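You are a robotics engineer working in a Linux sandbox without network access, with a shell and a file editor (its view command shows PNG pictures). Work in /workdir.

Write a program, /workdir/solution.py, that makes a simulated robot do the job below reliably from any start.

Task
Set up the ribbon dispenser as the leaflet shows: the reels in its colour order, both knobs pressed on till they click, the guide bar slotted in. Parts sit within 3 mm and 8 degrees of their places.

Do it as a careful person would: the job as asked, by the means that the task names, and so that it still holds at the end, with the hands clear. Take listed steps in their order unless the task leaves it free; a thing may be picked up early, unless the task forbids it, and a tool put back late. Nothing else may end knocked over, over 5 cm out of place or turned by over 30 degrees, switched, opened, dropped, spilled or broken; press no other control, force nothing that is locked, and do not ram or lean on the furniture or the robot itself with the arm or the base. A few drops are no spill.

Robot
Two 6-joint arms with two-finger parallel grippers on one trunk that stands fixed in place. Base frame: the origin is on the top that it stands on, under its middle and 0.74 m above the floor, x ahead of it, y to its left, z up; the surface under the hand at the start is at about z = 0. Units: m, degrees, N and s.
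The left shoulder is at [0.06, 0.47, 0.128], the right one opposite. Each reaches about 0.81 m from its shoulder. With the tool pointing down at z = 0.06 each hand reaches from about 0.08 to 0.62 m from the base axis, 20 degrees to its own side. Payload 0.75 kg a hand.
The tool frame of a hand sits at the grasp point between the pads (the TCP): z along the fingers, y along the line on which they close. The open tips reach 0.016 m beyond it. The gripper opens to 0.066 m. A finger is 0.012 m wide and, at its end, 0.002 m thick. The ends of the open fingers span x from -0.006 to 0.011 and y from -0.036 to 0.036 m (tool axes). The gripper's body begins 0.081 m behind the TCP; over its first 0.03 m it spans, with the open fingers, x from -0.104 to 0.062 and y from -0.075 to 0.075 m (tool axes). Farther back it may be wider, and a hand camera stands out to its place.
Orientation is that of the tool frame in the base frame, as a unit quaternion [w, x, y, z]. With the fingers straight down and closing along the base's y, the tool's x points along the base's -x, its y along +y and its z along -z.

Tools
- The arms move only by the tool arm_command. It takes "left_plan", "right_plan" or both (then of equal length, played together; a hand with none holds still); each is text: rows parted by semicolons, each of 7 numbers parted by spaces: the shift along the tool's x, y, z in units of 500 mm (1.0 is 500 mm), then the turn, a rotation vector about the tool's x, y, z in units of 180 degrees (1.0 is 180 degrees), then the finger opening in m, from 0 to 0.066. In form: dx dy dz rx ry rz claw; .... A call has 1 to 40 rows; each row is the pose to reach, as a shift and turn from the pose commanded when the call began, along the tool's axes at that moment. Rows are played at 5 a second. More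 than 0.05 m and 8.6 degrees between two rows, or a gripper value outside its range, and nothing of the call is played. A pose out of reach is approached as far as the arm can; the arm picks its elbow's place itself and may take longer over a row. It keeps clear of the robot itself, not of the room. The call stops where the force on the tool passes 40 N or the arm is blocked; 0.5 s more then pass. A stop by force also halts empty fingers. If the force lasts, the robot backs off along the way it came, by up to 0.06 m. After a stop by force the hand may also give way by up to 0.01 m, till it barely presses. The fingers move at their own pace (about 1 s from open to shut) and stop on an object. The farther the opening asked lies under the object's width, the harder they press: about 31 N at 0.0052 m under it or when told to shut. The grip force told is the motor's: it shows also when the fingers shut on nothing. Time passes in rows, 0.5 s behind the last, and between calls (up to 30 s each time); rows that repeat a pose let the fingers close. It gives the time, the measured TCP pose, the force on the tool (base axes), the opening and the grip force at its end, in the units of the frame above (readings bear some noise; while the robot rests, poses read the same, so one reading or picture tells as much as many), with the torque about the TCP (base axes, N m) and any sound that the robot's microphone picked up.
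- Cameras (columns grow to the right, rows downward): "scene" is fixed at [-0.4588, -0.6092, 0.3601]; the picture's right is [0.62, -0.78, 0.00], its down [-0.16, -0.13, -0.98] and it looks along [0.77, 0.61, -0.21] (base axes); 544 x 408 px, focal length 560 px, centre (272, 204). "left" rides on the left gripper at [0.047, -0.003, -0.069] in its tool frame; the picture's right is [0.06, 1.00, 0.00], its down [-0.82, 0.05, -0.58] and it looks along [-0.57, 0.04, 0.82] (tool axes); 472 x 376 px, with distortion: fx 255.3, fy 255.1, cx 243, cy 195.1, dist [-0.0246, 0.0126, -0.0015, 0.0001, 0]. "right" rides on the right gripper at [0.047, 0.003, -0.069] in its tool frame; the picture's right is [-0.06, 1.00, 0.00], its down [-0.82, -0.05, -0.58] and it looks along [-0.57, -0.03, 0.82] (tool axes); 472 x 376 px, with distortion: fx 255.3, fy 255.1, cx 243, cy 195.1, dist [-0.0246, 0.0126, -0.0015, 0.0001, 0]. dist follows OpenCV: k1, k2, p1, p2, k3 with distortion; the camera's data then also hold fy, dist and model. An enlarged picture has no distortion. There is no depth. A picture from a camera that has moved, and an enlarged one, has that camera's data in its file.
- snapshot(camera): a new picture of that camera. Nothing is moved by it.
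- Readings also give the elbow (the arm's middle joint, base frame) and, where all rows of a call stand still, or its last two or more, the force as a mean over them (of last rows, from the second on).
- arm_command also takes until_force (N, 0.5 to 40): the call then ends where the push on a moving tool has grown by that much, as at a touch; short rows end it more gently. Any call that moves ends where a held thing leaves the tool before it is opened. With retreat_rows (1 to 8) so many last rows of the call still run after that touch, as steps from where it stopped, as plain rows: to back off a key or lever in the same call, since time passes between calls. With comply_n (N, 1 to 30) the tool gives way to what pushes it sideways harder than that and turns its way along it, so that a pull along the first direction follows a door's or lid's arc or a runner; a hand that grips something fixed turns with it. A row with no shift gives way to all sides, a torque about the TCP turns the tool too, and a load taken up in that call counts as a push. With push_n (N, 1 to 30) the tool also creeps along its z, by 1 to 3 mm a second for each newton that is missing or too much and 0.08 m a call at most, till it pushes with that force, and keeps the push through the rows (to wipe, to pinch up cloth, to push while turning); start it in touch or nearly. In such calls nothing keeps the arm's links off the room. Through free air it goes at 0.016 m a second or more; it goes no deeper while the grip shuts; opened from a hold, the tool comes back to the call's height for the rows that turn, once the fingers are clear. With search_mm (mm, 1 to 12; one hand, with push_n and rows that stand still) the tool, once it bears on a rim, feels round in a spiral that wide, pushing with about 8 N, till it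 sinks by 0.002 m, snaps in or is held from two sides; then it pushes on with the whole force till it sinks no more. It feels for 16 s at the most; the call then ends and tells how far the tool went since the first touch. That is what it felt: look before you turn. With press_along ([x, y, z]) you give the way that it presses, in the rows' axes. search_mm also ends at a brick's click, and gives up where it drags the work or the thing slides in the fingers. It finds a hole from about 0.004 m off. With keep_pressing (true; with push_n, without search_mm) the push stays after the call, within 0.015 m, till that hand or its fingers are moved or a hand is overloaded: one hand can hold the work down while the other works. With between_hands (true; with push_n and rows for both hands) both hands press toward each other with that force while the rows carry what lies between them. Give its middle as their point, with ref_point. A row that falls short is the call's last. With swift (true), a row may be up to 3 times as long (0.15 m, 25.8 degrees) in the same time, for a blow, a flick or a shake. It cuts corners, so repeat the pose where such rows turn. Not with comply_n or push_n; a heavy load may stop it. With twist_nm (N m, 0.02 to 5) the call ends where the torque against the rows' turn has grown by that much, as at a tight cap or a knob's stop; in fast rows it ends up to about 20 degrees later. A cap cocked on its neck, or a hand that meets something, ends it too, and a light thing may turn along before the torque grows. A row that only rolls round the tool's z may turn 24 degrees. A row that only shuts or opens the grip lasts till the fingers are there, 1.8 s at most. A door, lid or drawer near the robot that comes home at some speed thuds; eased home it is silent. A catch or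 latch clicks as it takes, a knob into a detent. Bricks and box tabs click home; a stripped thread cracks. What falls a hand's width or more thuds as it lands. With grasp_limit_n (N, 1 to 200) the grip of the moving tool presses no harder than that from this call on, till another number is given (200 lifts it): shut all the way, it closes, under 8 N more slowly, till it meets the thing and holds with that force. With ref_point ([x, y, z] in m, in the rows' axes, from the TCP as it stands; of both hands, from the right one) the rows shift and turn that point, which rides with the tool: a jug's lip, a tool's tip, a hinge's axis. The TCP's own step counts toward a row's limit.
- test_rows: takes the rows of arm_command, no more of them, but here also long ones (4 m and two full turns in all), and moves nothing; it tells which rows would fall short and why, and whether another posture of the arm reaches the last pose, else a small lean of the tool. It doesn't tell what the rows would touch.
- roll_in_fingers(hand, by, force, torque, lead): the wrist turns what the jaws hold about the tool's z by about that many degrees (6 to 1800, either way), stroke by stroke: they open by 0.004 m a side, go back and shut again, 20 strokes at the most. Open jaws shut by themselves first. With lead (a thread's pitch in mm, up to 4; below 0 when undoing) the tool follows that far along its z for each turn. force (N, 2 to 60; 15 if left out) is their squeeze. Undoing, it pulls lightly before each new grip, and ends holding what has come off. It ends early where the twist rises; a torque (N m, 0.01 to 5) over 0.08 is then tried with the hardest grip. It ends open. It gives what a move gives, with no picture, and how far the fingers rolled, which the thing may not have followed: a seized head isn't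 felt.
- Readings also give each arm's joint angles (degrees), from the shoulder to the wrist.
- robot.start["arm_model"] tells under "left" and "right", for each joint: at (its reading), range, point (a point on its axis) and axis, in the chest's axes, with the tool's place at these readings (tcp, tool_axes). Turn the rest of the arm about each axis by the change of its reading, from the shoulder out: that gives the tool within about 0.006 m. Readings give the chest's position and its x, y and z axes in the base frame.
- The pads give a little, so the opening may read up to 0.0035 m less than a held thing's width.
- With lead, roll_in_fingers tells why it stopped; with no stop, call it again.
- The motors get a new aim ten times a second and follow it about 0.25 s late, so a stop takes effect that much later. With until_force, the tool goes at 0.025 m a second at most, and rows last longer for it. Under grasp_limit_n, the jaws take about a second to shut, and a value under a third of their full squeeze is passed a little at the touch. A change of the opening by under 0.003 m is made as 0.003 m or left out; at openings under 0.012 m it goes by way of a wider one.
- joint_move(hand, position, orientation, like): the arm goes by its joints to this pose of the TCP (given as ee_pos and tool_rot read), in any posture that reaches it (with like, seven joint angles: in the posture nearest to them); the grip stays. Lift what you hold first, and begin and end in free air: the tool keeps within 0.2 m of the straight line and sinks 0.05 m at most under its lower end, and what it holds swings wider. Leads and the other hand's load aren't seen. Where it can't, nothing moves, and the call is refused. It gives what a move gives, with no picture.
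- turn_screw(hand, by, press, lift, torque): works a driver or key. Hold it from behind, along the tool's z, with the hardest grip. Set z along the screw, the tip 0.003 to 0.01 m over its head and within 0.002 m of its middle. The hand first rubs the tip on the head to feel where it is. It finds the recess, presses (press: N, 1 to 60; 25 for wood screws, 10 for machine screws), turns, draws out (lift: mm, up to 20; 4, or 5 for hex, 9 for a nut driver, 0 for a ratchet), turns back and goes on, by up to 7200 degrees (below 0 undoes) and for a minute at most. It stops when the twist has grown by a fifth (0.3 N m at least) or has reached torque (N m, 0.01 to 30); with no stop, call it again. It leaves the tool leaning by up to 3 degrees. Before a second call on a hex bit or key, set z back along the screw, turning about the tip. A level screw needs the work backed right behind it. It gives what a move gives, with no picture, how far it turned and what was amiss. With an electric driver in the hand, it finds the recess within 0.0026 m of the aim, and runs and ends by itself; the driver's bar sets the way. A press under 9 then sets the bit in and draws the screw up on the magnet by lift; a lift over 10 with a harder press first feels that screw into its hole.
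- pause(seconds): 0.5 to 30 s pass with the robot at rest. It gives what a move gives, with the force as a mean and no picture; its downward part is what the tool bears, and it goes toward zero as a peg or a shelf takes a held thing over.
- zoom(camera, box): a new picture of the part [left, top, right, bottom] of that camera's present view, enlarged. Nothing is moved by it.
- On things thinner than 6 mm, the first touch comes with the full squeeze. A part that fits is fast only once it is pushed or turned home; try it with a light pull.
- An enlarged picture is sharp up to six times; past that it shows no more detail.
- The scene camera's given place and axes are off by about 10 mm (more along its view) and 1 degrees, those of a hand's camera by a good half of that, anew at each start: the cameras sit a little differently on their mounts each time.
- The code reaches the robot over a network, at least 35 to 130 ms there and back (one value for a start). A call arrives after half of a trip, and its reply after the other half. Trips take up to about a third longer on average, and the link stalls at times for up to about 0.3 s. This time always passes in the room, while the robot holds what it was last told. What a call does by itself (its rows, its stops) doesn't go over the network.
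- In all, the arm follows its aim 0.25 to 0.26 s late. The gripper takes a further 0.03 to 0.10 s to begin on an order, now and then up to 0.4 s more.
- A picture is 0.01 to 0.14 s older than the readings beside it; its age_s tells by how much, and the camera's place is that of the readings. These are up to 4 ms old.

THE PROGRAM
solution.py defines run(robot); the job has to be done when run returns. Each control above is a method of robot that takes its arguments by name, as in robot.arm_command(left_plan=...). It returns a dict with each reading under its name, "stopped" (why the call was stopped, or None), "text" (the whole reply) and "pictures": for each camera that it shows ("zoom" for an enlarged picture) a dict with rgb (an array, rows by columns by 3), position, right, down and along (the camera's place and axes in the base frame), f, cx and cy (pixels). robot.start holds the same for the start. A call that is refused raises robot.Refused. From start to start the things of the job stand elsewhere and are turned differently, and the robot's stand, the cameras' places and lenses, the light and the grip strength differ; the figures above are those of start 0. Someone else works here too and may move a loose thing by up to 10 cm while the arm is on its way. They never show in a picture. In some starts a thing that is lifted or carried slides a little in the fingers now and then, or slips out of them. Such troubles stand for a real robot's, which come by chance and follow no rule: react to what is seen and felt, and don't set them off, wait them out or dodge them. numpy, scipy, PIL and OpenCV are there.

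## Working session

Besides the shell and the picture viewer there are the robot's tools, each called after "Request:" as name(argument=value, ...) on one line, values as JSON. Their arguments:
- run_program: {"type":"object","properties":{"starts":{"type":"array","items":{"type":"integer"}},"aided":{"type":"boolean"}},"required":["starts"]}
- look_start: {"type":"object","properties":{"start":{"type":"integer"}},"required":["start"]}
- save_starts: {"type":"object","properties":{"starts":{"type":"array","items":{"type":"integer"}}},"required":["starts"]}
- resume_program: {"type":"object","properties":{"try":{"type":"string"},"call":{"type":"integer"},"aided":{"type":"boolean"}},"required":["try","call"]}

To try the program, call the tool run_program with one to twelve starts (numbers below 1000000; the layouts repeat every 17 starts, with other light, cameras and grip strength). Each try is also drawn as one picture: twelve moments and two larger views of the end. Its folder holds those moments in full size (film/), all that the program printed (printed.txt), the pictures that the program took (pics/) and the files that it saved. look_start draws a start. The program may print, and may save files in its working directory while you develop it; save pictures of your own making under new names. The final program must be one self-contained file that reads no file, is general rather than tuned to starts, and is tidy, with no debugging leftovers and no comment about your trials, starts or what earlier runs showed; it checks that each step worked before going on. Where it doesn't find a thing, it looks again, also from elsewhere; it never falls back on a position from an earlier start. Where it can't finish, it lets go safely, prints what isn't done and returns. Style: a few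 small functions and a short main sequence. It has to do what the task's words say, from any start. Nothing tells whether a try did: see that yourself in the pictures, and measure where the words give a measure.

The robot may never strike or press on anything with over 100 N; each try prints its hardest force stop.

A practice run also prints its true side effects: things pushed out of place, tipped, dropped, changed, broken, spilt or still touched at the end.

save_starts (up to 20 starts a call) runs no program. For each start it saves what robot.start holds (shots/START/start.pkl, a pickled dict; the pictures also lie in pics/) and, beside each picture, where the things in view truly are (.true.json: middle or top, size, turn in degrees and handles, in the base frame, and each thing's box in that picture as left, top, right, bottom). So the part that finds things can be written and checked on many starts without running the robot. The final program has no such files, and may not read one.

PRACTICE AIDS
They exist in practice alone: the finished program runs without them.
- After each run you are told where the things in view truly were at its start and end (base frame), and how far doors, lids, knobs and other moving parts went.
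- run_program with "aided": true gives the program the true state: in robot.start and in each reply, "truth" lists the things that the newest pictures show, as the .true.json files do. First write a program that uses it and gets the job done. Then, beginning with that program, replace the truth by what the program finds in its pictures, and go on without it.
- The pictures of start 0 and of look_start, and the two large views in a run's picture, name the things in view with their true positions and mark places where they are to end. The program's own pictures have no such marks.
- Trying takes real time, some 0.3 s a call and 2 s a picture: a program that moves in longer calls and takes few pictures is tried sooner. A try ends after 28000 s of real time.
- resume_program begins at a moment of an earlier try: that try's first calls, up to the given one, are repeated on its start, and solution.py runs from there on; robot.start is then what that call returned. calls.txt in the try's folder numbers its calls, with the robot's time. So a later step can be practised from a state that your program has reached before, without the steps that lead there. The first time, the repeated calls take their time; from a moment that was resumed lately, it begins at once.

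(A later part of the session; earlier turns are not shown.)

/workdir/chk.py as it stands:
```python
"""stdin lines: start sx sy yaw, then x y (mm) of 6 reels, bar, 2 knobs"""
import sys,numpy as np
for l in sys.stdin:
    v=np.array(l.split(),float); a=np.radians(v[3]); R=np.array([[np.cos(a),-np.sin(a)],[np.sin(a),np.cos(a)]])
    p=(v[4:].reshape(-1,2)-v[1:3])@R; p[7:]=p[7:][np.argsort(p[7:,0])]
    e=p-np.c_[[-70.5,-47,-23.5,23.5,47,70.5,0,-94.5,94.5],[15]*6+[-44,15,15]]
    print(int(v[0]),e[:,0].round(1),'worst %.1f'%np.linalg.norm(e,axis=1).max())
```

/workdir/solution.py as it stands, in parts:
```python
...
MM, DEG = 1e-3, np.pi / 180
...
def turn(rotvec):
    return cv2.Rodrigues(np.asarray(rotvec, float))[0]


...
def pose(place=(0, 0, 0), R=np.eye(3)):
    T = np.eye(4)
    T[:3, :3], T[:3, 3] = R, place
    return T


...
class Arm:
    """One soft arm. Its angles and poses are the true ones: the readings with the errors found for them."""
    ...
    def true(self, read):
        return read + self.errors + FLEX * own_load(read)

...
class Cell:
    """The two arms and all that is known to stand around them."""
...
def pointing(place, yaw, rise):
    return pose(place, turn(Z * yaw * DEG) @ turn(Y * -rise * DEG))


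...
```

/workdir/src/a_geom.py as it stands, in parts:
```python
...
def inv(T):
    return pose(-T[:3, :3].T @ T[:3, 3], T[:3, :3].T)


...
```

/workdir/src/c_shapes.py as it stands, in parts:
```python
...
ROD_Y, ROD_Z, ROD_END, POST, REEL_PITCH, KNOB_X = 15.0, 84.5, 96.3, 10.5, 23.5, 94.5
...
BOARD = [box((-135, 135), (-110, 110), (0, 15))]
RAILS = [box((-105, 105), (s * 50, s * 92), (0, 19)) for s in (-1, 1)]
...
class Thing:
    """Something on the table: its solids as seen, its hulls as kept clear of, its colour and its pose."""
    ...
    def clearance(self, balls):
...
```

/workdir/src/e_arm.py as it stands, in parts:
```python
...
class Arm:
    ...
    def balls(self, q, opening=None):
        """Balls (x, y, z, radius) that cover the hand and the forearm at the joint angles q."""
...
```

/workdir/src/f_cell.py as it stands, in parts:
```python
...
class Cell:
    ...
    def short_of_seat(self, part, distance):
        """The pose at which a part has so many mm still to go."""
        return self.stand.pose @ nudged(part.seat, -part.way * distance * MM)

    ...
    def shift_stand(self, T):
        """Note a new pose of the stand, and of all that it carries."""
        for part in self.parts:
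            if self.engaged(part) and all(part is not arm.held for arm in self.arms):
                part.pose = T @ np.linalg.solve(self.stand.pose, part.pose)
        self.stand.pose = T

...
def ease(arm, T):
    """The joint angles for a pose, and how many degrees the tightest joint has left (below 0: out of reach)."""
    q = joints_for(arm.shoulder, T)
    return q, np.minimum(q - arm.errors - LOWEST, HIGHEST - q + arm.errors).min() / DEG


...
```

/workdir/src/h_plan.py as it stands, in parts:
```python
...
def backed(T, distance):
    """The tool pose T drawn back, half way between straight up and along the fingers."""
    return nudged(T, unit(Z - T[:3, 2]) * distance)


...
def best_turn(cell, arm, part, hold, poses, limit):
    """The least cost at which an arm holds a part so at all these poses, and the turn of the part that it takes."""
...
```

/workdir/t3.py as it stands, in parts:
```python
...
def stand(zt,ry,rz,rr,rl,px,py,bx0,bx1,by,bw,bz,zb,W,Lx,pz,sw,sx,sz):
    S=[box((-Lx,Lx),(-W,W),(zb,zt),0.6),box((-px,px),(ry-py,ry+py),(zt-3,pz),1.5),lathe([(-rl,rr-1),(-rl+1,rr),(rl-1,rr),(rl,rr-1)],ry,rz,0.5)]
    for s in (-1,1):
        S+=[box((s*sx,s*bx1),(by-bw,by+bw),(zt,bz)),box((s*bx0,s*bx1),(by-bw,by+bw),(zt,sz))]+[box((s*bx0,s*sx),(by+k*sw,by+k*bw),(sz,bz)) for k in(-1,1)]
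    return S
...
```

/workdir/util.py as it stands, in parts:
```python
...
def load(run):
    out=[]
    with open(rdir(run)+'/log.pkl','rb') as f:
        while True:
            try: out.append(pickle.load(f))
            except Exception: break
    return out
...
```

Request:
run_program(starts=[142,136,149,150,151,152,153,154,155,156,157,158])

```text
start 142: the program ran to its end; ended at 724 s after 529 calls; force stops 0; side effects: none; picture: runs/030_start142/film.png
truly, at the start (base frame, m): dispenser stand middle [0.303, 0.016, 0.051], turned 167.0 degrees; ribbon reel middle [0.325, 0.481, 0.042], turned -130.0 degrees; ribbon reel middle [0.472, -0.28, 0.042], turned -9.0 degrees; ribbon reel middle [0.332, 0.247, 0.042], turned -84.0 degrees; ribbon reel middle [0.356, -0.234, 0.042], turned 102.0 degrees; ribbon reel middle [0.427, 0.409, 0.042], turned -175.0 degrees; ribbon reel middle [0.368, -0.319, 0.042], turned 136.0 degrees; guide bar middle [0.298, -0.27, 0.028], turned -82.0 degrees; end knob middle [0.33, 0.286, 0.029], turned 4.0 degrees; end knob middle [0.344, -0.194, 0.029], turned -173.0 degrees; reel and bar board middle [0.378, -0.26, 0.013], turned -82.0 degrees; ribbon dispenser leaflet middle [0.621, 0.02, 0.133], turned -90.0 degrees; reel board middle [0.351, 0.357, 0.01], turned -87.0 degrees
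truly, at the end (base frame, m): dispenser stand middle [0.303, 0.015, 0.051], turned 167.0 degrees; ribbon reel middle [0.368, -0.016, 0.083], turned -14.0 degrees; ribbon reel middle [0.346, -0.01, 0.083], turned -13.0 degrees; ribbon reel middle [0.322, -0.005, 0.083], turned -13.0 degrees; ribbon reel middle [0.278, 0.006, 0.083], turned -13.0 degrees; ribbon reel middle [0.254, 0.011, 0.083], turned -13.0 degrees; ribbon reel middle [0.231, 0.017, 0.083], turned -13.0 degrees; guide bar middle [0.313, 0.058, 0.045], turned -13.0 degrees; end knob middle [0.207, 0.022, 0.084], turned -103.0 degrees; end knob middle [0.391, -0.021, 0.084], turned 77.0 degrees; reel board middle [0.351, 0.357, 0.01], turned -87.0 degrees; reel and bar board middle [0.378, -0.259, 0.013], turned -82.0 degrees
The dispenser is set up.

start 136: the program ran to its end; ended at 716 s after 536 calls; force stops 0; side effects: none; picture: runs/030_start136/film.png
truly, at the start (base frame, m): dispenser stand middle [0.293, 0.051, 0.051], turned -88.0 degrees; ribbon reel middle [0.375, 0.476, 0.042], turned 132.0 degrees; ribbon reel middle [0.377, -0.143, 0.042], turned -49.0 degrees; ribbon reel middle [0.238, 0.474, 0.042], turned -138.0 degrees; ribbon reel middle [0.3, -0.414, 0.011], turned 129.0 degrees; ribbon reel middle [0.33, 0.387, 0.043], turned -107.0 degrees; ribbon reel middle [0.357, -0.264, 0.042], turned 176.0 degrees; guide bar middle [0.184, -0.219, 0.028], turned -95.0 degrees; end knob middle [0.257, 0.294, 0.029], turned -2.0 degrees; end knob middle [0.245, -0.155, 0.029], turned 175.0 degrees; ribbon dispenser leaflet middle [0.519, 0.061, 0.133], turned -91.0 degrees; reel and bar board middle [0.263, -0.226, 0.013], turned -95.0 degrees; reel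 board middle [0.285, 0.362, 0.01], turned -93.0 degrees
truly, at the end (base frame, m): dispenser stand middle [0.294, 0.051, 0.051], turned -88.0 degrees; ribbon reel middle [0.307, 0.121, 0.083], turned -88.0 degrees; ribbon reel middle [0.308, 0.099, 0.083], turned 92.0 degrees; ribbon reel middle [0.308, 0.075, 0.083], turned 92.0 degrees; ribbon reel middle [0.31, 0.028, 0.083], turned 92.0 degrees; ribbon reel middle [0.31, 0.004, 0.083], turned 92.0 degrees; ribbon reel middle [0.311, -0.02, 0.083], turned -88.0 degrees; guide bar middle [0.25, 0.05, 0.045], turned -88.0 degrees; end knob middle [0.306, 0.146, 0.084], turned 2.0 degrees; end knob middle [0.312, -0.043, 0.084], turned 180.0 degrees; reel board middle [0.282, 0.363, 0.01], turned -93.0 degrees; reel and bar board middle [0.263, -0.226, 0.013], turned -95.0 degrees
The dispenser is set up.

start 149: the program ran to its end; ended at 606 s after 486 calls; force stops 0; side effects: none; picture: runs/030_start149/film.png
truly, at the start (base frame, m): dispenser stand middle [0.315, 0.015, 0.051], turned -90.0 degrees; ribbon reel middle [0.571, 0.372, 0.027], turned -84.0 degrees; ribbon reel middle [0.411, -0.2, 0.042], turned 171.0 degrees; ribbon reel middle [0.41, 0.218, 0.042], turned -65.0 degrees; ribbon reel middle [0.376, -0.356, 0.042], turned -150.0 degrees; ribbon reel middle [0.406, 0.441, 0.042], turned -12.0 degrees; ribbon reel middle [0.327, -0.116, 0.024], turned -90.0 degrees; guide bar middle [0.232, -0.257, 0.028], turned -104.0 degrees; end knob middle [0.282, 0.254, 0.029], turned 3.0 degrees; end knob middle [0.303, -0.204, 0.029], turned 165.0 degrees; ribbon dispenser leaflet middle [0.576, -0.02, 0.133], turned -91.0 degrees; reel board middle [0.304, 0.324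, 0.01], turned -88.0 degrees; reel and bar board middle [0.31, -0.277, 0.013], turned -104.0 degrees
truly, at the end (base frame, m): dispenser stand middle [0.316, 0.018, 0.051], turned -89.0 degrees; ribbon reel middle [0.331, 0.089, 0.083], turned -89.0 degrees; ribbon reel middle [0.331, 0.065, 0.083], turned -89.0 degrees; ribbon reel middle [0.331, 0.042, 0.083], turned -89.0 degrees; ribbon reel middle [0.331, -0.005, 0.083], turned -90.0 degrees; ribbon reel middle [0.332, -0.029, 0.083], turned -89.0 degrees; ribbon reel middle [0.332, -0.052, 0.083], turned -90.0 degrees; guide bar middle [0.272, 0.018, 0.045], turned -89.0 degrees; end knob middle [0.33, 0.112, 0.084], turned -180.0 degrees; end knob middle [0.332, -0.077, 0.084], turned -180.0 degrees; reel and bar board middle [0.309, -0.277, 0.013], turned -105.0 degrees; reel board middle [0.304, 0.324, 0.01], turned -88.0 degrees
The dispenser is set up.

start 150: the program ran to its end; ended at 618 s after 490 calls; force stops 0; side effects: none; picture: runs/030_start150/film.png
truly, at the start (base frame, m): dispenser stand middle [0.219, 0.066, 0.051], turned -69.0 degrees; ribbon reel middle [0.428, 0.479, 0.011], turned -40.0 degrees; ribbon reel middle [0.357, -0.354, 0.042], turned 100.0 degrees; ribbon reel middle [0.228, 0.468, 0.042], turned 152.0 degrees; ribbon reel middle [0.506, -0.29, 0.027], turned 92.0 degrees; ribbon reel middle [0.239, 0.241, 0.042], turned 97.0 degrees; ribbon reel middle [0.357, -0.123, 0.042], turned 23.0 degrees; guide bar middle [0.181, -0.239, 0.028], turned -92.0 degrees; end knob middle [0.243, 0.287, 0.029], turned -2.0 degrees; end knob middle [0.239, -0.172, 0.029], turned 177.0 degrees; ribbon dispenser leaflet middle [0.512, 0.13, 0.133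], turned -87.0 degrees; reel and bar board middle [0.261, -0.243, 0.013], turned -92.0 degrees; reel board middle [0.271, 0.355, 0.01], turned -92.0 degrees
truly, at the end (base frame, m): dispenser stand middle [0.217, 0.068, 0.051], turned -69.0 degrees; ribbon reel middle [0.206, 0.139, 0.083], turned 111.0 degrees; ribbon reel middle [0.214, 0.117, 0.083], turned 111.0 degrees; ribbon reel middle [0.223, 0.095, 0.083], turned 111.0 degrees; ribbon reel middle [0.239, 0.053, 0.083], turned 111.0 degrees; ribbon reel middle [0.248, 0.03, 0.083], turned 112.0 degrees; ribbon reel middle [0.256, 0.009, 0.083], turned -69.0 degrees; guide bar middle [0.176, 0.053, 0.045], turned -69.0 degrees; end knob middle [0.197, 0.162, 0.084], turned 21.0 degrees; end knob middle [0.265, -0.014, 0.084], turned -159.0 degrees; reel board middle [0.271, 0.355, 0.01], turned -92.0 degrees; reel and bar board middle [0.261, -0.243, 0.013], turned -92.0 degrees; ribbon dispenser leaflet middle [0.512, 0.13, 0.133], turned -87.0 degrees
The dispenser is set up.

start 151: the program ran to its end; ended at 665 s after 555 calls; force stops 0; side effects: none; picture: runs/030_start151/film.png
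truly, at the start (base frame, m): dispenser stand middle [0.257, 0.053, 0.051], turned -4.0 degrees; ribbon reel middle [0.392, 0.137, 0.011], turned -86.0 degrees; ribbon reel middle [0.395, -0.125, 0.011], turned -94.0 degrees; ribbon reel middle [0.427, 0.335, 0.042], turned -105.0 degrees; ribbon reel middle [0.589, -0.359, 0.027], turned 87.0 degrees; ribbon reel middle [0.299, 0.438, 0.042], turned 132.0 degrees; ribbon reel middle [0.367, -0.309, 0.043], turned -69.0 degrees; guide bar middle [0.244, -0.31, 0.028], turned -88.0 degrees; end knob middle [0.297, 0.237, 0.029], turned 1.0 degrees; end knob middle [0.296, -0.239, 0.029], turned -178.0 degrees; reel and bar board middle [0.324, -0.307, 0.013], turned -88.0 degrees; ribbon dispenser leaflet middle [0.572, -0.021, 0.133], turned -92.0 degrees; reel board middle [0.321, 0.307, 0.01], turned -89.0 degrees
truly, at the end (base frame, m): dispenser stand middle [0.254, 0.047, 0.051], turned -7.0 degrees; ribbon reel middle [0.186, 0.071, 0.083], turned 173.0 degrees; ribbon reel middle [0.209, 0.068, 0.083], turned -7.0 degrees; ribbon reel middle [0.233, 0.065, 0.083], turned -7.0 degrees; ribbon reel middle [0.277, 0.06, 0.083], turned -7.0 degrees; ribbon reel middle [0.302, 0.057, 0.083], turned 173.0 degrees; ribbon reel middle [0.325, 0.054, 0.083], turned 172.0 degrees; guide bar middle [0.248, 0.004, 0.045], turned 173.0 degrees; end knob middle [0.162, 0.074, 0.084], turned 83.0 degrees; end knob middle [0.349, 0.051, 0.084], turned 83.0 degrees; reel and bar board middle [0.32, -0.308, 0.013], turned -87.0 degrees; reel board middle [0.32, 0.307, 0.01], turned -90.0 degrees
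The dispenser is set up.

start 152: the program ran to its end; ended at 728 s after 531 calls; force stops 0; side effects: none; picture: runs/030_start152/film.png
truly, at the start (base frame, m): dispenser stand middle [0.271, 0.043, 0.051], turned 8.0 degrees; ribbon reel middle [0.306, 0.525, 0.011], turned -131.0 degrees; ribbon reel middle [0.412, -0.157, 0.021], turned -157.0 degrees; ribbon reel middle [0.406, 0.222, 0.018], turned 171.0 degrees; ribbon reel middle [0.255, -0.317, 0.042], turned -153.0 degrees; ribbon reel middle [0.27, 0.423, 0.042], turned 85.0 degrees; ribbon reel middle [0.259, -0.097, 0.042], turned -1.0 degrees; guide bar middle [0.195, -0.22, 0.028], turned -90.0 degrees; end knob middle [0.247, 0.281, 0.029], turned -2.0 degrees; end knob middle [0.25, -0.151, 0.029], turned 180.0 degrees; reel and bar board middle [0.275, -0.22, 0.013], turned -90.0 degrees; ribbon dispenser leaflet middle [0.525, 0.065, 0.133], turned -90.0 degrees; reel board middle [0.274, 0.349, 0.01], turned -92.0 degrees
truly, at the end (base frame, m): dispenser stand middle [0.27, 0.044, 0.051], turned 8.0 degrees; ribbon reel middle [0.198, 0.049, 0.083], turned 8.0 degrees; ribbon reel middle [0.223, 0.052, 0.083], turned -172.0 degrees; ribbon reel middle [0.246, 0.056, 0.083], turned 8.0 degrees; ribbon reel middle [0.292, 0.063, 0.083], turned -172.0 degrees; ribbon reel middle [0.315, 0.066, 0.083], turned -171.0 degrees; ribbon reel middle [0.338, 0.069, 0.083], turned 8.0 degrees; guide bar middle [0.277, 0.001, 0.045], turned -172.0 degrees; end knob middle [0.362, 0.073, 0.084], turned 98.0 degrees; end knob middle [0.175, 0.045, 0.084], turned 98.0 degrees; reel board middle [0.274, 0.349, 0.01], turned -92.0 degrees; reel and bar board middle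 [0.273, -0.22, 0.013], turned -90.0 degrees
The dispenser is set up.

start 153: the program ran to its end; ended at 684 s after 535 calls; force stops 0; side effects: none; picture: runs/030_start153/film.png
truly, at the start (base frame, m): dispenser stand middle [0.293, 0.051, 0.051], turned -88.0 degrees; ribbon reel middle [0.375, 0.477, 0.042], turned 132.0 degrees; ribbon reel middle [0.377, -0.143, 0.042], turned -49.0 degrees; ribbon reel middle [0.237, 0.474, 0.042], turned -138.0 degrees; ribbon reel middle [0.3, -0.414, 0.011], turned 129.0 degrees; ribbon reel middle [0.329, 0.387, 0.043], turned -107.0 degrees; ribbon reel middle [0.358, -0.264, 0.042], turned 176.0 degrees; guide bar middle [0.184, -0.219, 0.028], turned -95.0 degrees; end knob middle [0.257, 0.294, 0.029], turned -2.0 degrees; end knob middle [0.245, -0.154, 0.029], turned 175.0 degrees; ribbon dispenser leaflet middle [0.519, 0.061, 0.133], turned -91.0 degrees; reel and bar board middle [0.263, -0.226, 0.013], turned -95.0 degrees; reel board middle [0.284, 0.363, 0.01], turned -93.0 degrees
truly, at the end (base frame, m): dispenser stand middle [0.293, 0.051, 0.051], turned -88.0 degrees; ribbon reel middle [0.305, 0.121, 0.083], turned -88.0 degrees; ribbon reel middle [0.306, 0.098, 0.083], turned -88.0 degrees; ribbon reel middle [0.307, 0.075, 0.083], turned 92.0 degrees; ribbon reel middle [0.309, 0.028, 0.083], turned 92.0 degrees; ribbon reel middle [0.309, 0.004, 0.083], turned 92.0 degrees; ribbon reel middle [0.31, -0.019, 0.083], turned -88.0 degrees; guide bar middle [0.249, 0.05, 0.045], turned -88.0 degrees; end knob middle [0.304, 0.146, 0.084], turned 2.0 degrees; end knob middle [0.311, -0.043, 0.084], turned 2.0 degrees; reel board middle [0.284, 0.363, 0.01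], turned -93.0 degrees; reel and bar board middle [0.263, -0.225, 0.013], turned -95.0 degrees
The dispenser is set up.

start 154: the program ran to its end; ended at 1154 s after 871 calls; force stops 0; side effects: none; picture: runs/030_start154/film.png
truly, at the start (base frame, m): dispenser stand middle [0.296, 0.065, 0.051], turned 174.0 degrees; ribbon reel middle [0.39, 0.402, 0.042], turned -51.0 degrees; ribbon reel middle [0.243, -0.304, 0.042], turned -34.0 degrees; ribbon reel middle [0.25, 0.406, 0.042], turned -180.0 degrees; ribbon reel middle [0.253, -0.137, 0.042], turned 65.0 degrees; ribbon reel middle [0.428, 0.295, 0.011], turned -115.0 degrees; ribbon reel middle [0.411, -0.146, 0.021], turned -170.0 degrees; guide bar middle [0.195, -0.27, 0.028], turned -90.0 degrees; end knob middle [0.24, 0.256, 0.029], turned -11.0 degrees; end knob middle [0.251, -0.2, 0.029], turned 180.0 degrees; ribbon dispenser leaflet middle [0.529, -0.006, 0.133], turned -90.0 degrees; reel and bar board middle [0.275, -0.27, 0.013], turned -90.0 degrees; reel board middle [0.277, 0.32, 0.01], turned -101.0 degrees
truly, at the end (base frame, m): dispenser stand middle [0.297, 0.063, 0.051], turned 176.0 degrees; ribbon reel middle [0.365, 0.043, 0.083], turned -4.0 degrees; ribbon reel middle [0.343, 0.045, 0.083], turned -4.0 degrees; ribbon reel middle [0.32, 0.047, 0.083], turned 176.0 degrees; ribbon reel middle [0.271, 0.05, 0.083], turned -5.0 degrees; ribbon reel middle [0.249, 0.052, 0.083], turned -5.0 degrees; ribbon reel middle [0.225, 0.054, 0.083], turned 177.0 degrees; guide bar middle [0.301, 0.107, 0.045], turned 176.0 degrees; end knob middle [0.202, 0.056, 0.084], turned 89.0 degrees; end knob middle [0.39, 0.041, 0.084], turned 86.0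 degrees; reel board middle [0.277, 0.32, 0.01], turned -101.0 degrees; reel and bar board middle [0.275, -0.27, 0.013], turned -90.0 degrees
Trying again: the two knobs cannot be pressed at once
Trying again: the two knobs cannot be pressed at once
Trying again: the two knobs cannot be pressed at once
Trying again: the two knobs cannot be pressed at once
Trying again: the two knobs cannot be pressed at once
Trying again: the two knobs cannot be pressed at once
Trying again: the two knobs cannot be pressed at once
Trying again: the two knobs cannot be pressed at once
Trying again: the two knobs cannot be pressed at once
Trying again: the two knobs cannot be pressed at once
Trying again: the two knobs cannot be pressed at once
The dispenser is set up.

start 155: the program ran to its end; ended at 730 s after 590 calls; force stops 0; side effects: none; picture: runs/030_start155/film.png
truly, at the start (base frame, m): dispenser stand middle [0.286, 0.023, 0.051], turned -46.0 degrees; ribbon reel middle [0.293, 0.413, 0.042], turned -75.0 degrees; ribbon reel middle [0.311, -0.328, 0.042], turned -62.0 degrees; ribbon reel middle [0.452, 0.209, 0.011], turned 149.0 degrees; ribbon reel middle [0.315, -0.569, 0.027], turned 172.0 degrees; ribbon reel middle [0.416, 0.379, 0.042], turned 180.0 degrees; ribbon reel middle [0.424, -0.288, 0.042], turned 34.0 degrees; guide bar middle [0.249, -0.257, 0.028], turned -92.0 degrees; end knob middle [0.286, 0.238, 0.029], turned -1.0 degrees; end knob middle [0.307, -0.19, 0.029], turned 177.0 degrees; ribbon dispenser leaflet middle [0.575, 0.042, 0.133], turned -91.0 degrees; reel and bar board middle [0.329, -0.261, 0.013], turned -92.0 degrees; reel board middle [0.312, 0.307, 0.01], turned -91.0 degrees
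truly, at the end (base frame, m): dispenser stand middle [0.29, 0.022, 0.051], turned -45.0 degrees; ribbon reel middle [0.251, 0.084, 0.083], turned 135.0 degrees; ribbon reel middle [0.268, 0.066, 0.083], turned -45.0 degrees; ribbon reel middle [0.284, 0.049, 0.083], turned -46.0 degrees; ribbon reel middle [0.318, 0.015, 0.083], turned -45.0 degrees; ribbon reel middle [0.333, -0.001, 0.083], turned -45.0 degrees; ribbon reel middle [0.35, -0.017, 0.083], turned -45.0 degrees; guide bar middle [0.259, -0.009, 0.045], turned -45.0 degrees; end knob middle [0.234, 0.1, 0.084], turned 45.0 degrees; end knob middle [0.367, -0.035, 0.084], turned 45.0 degrees; reel and bar board middle [0.327, -0.26, 0.013], turned -92.0 degrees; reel board middle [0.308, 0.308, 0.01], turned -92.0 degrees
The dispenser is set up.

start 156: the program ran to its end; ended at 729 s after 542 calls; force stops 0; side effects: none; picture: runs/030_start156/film.png
truly, at the start (base frame, m): dispenser stand middle [0.291, 0.003, 0.051], turned 170.0 degrees; ribbon reel middle [0.414, 0.421, 0.011], turned 36.0 degrees; ribbon reel middle [0.477, -0.413, 0.042], turned 32.0 degrees; ribbon reel middle [0.349, 0.343, 0.042], turned -12.0 degrees; ribbon reel middle [0.373, -0.345, 0.042], turned -179.0 degrees; ribbon reel middle [0.459, 0.243, 0.042], turned 39.0 degrees; ribbon reel middle [0.498, -0.208, 0.024], turned 45.0 degrees; guide bar middle [0.29, -0.306, 0.028], turned -86.0 degrees; end knob middle [0.338, 0.182, 0.029], turned -2.0 degrees; end knob middle [0.34, -0.232, 0.029], turned -176.0 degrees; reel and bar board middle [0.37, -0.299, 0.013], turned -86.0 degrees; reel board middle [0.365, 0.251, 0.01], turned -92.0 degrees; ribbon dispenser leaflet middle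 [0.613, 0.011, 0.133], turned -92.0 degrees
truly, at the end (base frame, m): dispenser stand middle [0.289, 0.0, 0.051], turned 168.0 degrees; ribbon reel middle [0.354, -0.03, 0.083], turned 168.0 degrees; ribbon reel middle [0.332, -0.025, 0.083], turned -12.0 degrees; ribbon reel middle [0.308, -0.02, 0.083], turned -12.0 degrees; ribbon reel middle [0.263, -0.01, 0.083], turned 167.0 degrees; ribbon reel middle [0.24, -0.005, 0.083], turned 168.0 degrees; ribbon reel middle [0.217, 0.0, 0.083], turned 168.0 degrees; guide bar middle [0.299, 0.043, 0.045], turned -12.0 degrees; end knob middle [0.193, 0.006, 0.084], turned -102.0 degrees; end knob middle [0.378, -0.035, 0.084], turned 78.0 degrees; reel board middle [0.365, 0.251, 0.01], turned -92.0 degrees; reel and bar board middle [0.369, -0.3, 0.013], turned -86.0 degrees
The dispenser is set up.

start 157: the program ran to its end; ended at 799 s after 577 calls; force stops 0; side effects: none; picture: runs/030_start157/film.png
truly, at the start (base frame, m): dispenser stand middle [0.288, 0.023, 0.051], turned 111.0 degrees; ribbon reel middle [0.383, -0.326, 0.042], turned 96.0 degrees; ribbon reel middle [0.451, 0.229, 0.011], turned -44.0 degrees; ribbon reel middle [0.462, -0.242, 0.011], turned -48.0 degrees; ribbon reel middle [0.468, 0.375, 0.011], turned 141.0 degrees; ribbon reel middle [0.446, -0.192, 0.011], turned 85.0 degrees; guide bar middle [0.223, -0.283, 0.028], turned -94.0 degrees; end knob middle [0.284, 0.261, 0.029], turned -5.0 degrees; end knob middle [0.283, -0.217, 0.029], turned 176.0 degrees; reel and bar board middle [0.303, -0.288, 0.013], turned -94.0 degrees; ribbon dispenser leaflet middle [0.571, 0.031, 0.133], turned -91.0 degrees; reel board middle [0.314, 0.328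, 0.01], turned -95.0 degrees
truly, at the end (base frame, m): dispenser stand middle [0.288, 0.022, 0.051], turned 111.0 degrees; ribbon reel middle [0.299, -0.049, 0.083], turned 111.0 degrees; ribbon reel middle [0.291, -0.028, 0.083], turned -69.0 degrees; ribbon reel middle [0.282, -0.006, 0.083], turned 111.0 degrees; ribbon reel middle [0.266, 0.038, 0.083], turned 111.0 degrees; ribbon reel middle [0.257, 0.06, 0.083], turned 111.0 degrees; ribbon reel middle [0.249, 0.082, 0.083], turned 111.0 degrees; guide bar middle [0.329, 0.038, 0.045], turned -69.0 degrees; end knob middle [0.24, 0.105, 0.084], turned 21.0 degrees; end knob middle [0.308, -0.072, 0.084], turned -159.0 degrees; reel board middle [0.313, 0.328, 0.01], turned -95.0 degrees; reel and bar board middle [0.3, -0.288, 0.013], turned -93.0 degrees
The dispenser is set up.

start 158: the program ran to its end; ended at 643 s after 472 calls; force stops 0; side effects: none; picture: runs/030_start158/film.png
truly, at the start (base frame, m): dispenser stand middle [0.253, -0.005, 0.051], turned 26.0 degrees; ribbon reel middle [0.383, 0.297, 0.044], turned 27.0 degrees; ribbon reel middle [0.4, -0.284, 0.042], turned -1.0 degrees; ribbon reel middle [0.295, 0.395, 0.042], turned -124.0 degrees; ribbon reel middle [0.349, -0.401, 0.042], turned 88.0 degrees; ribbon reel middle [0.418, 0.224, 0.042], turned 159.0 degrees; ribbon reel middle [0.317, -0.314, 0.042], turned -178.0 degrees; guide bar middle [0.227, -0.288, 0.028], turned -92.0 degrees; end knob middle [0.307, 0.23, 0.029], turned -5.0 degrees; end knob middle [0.284, -0.22, 0.029], turned 178.0 degrees; ribbon dispenser leaflet middle [0.58, 0.0, 0.133], turned -90.0 degrees; reel and bar board middle [0.307, -0.291, 0.013], turned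 -92.0 degrees; reel board middle [0.337, 0.297, 0.01], turned -95.0 degrees
truly, at the end (base frame, m): dispenser stand middle [0.252, -0.006, 0.051], turned 25.0 degrees; ribbon reel middle [0.182, -0.022, 0.083], turned -155.0 degrees; ribbon reel middle [0.205, -0.011, 0.083], turned -155.0 degrees; ribbon reel middle [0.226, -0.001, 0.083], turned 25.0 degrees; ribbon reel middle [0.269, 0.019, 0.083], turned 25.0 degrees; ribbon reel middle [0.289, 0.028, 0.083], turned -155.0 degrees; ribbon reel middle [0.31, 0.038, 0.083], turned -155.0 degrees; guide bar middle [0.271, -0.045, 0.045], turned -155.0 degrees; end knob middle [0.332, 0.048, 0.084], turned 115.0 degrees; end knob middle [0.16, -0.032, 0.084], turned 115.0 degrees; reel and bar board middle [0.306, -0.291, 0.013], turned -92.0 degrees; reel board middle [0.337, 0.297, 0.01], turned -95.0 degrees
The dispenser is set up.
```

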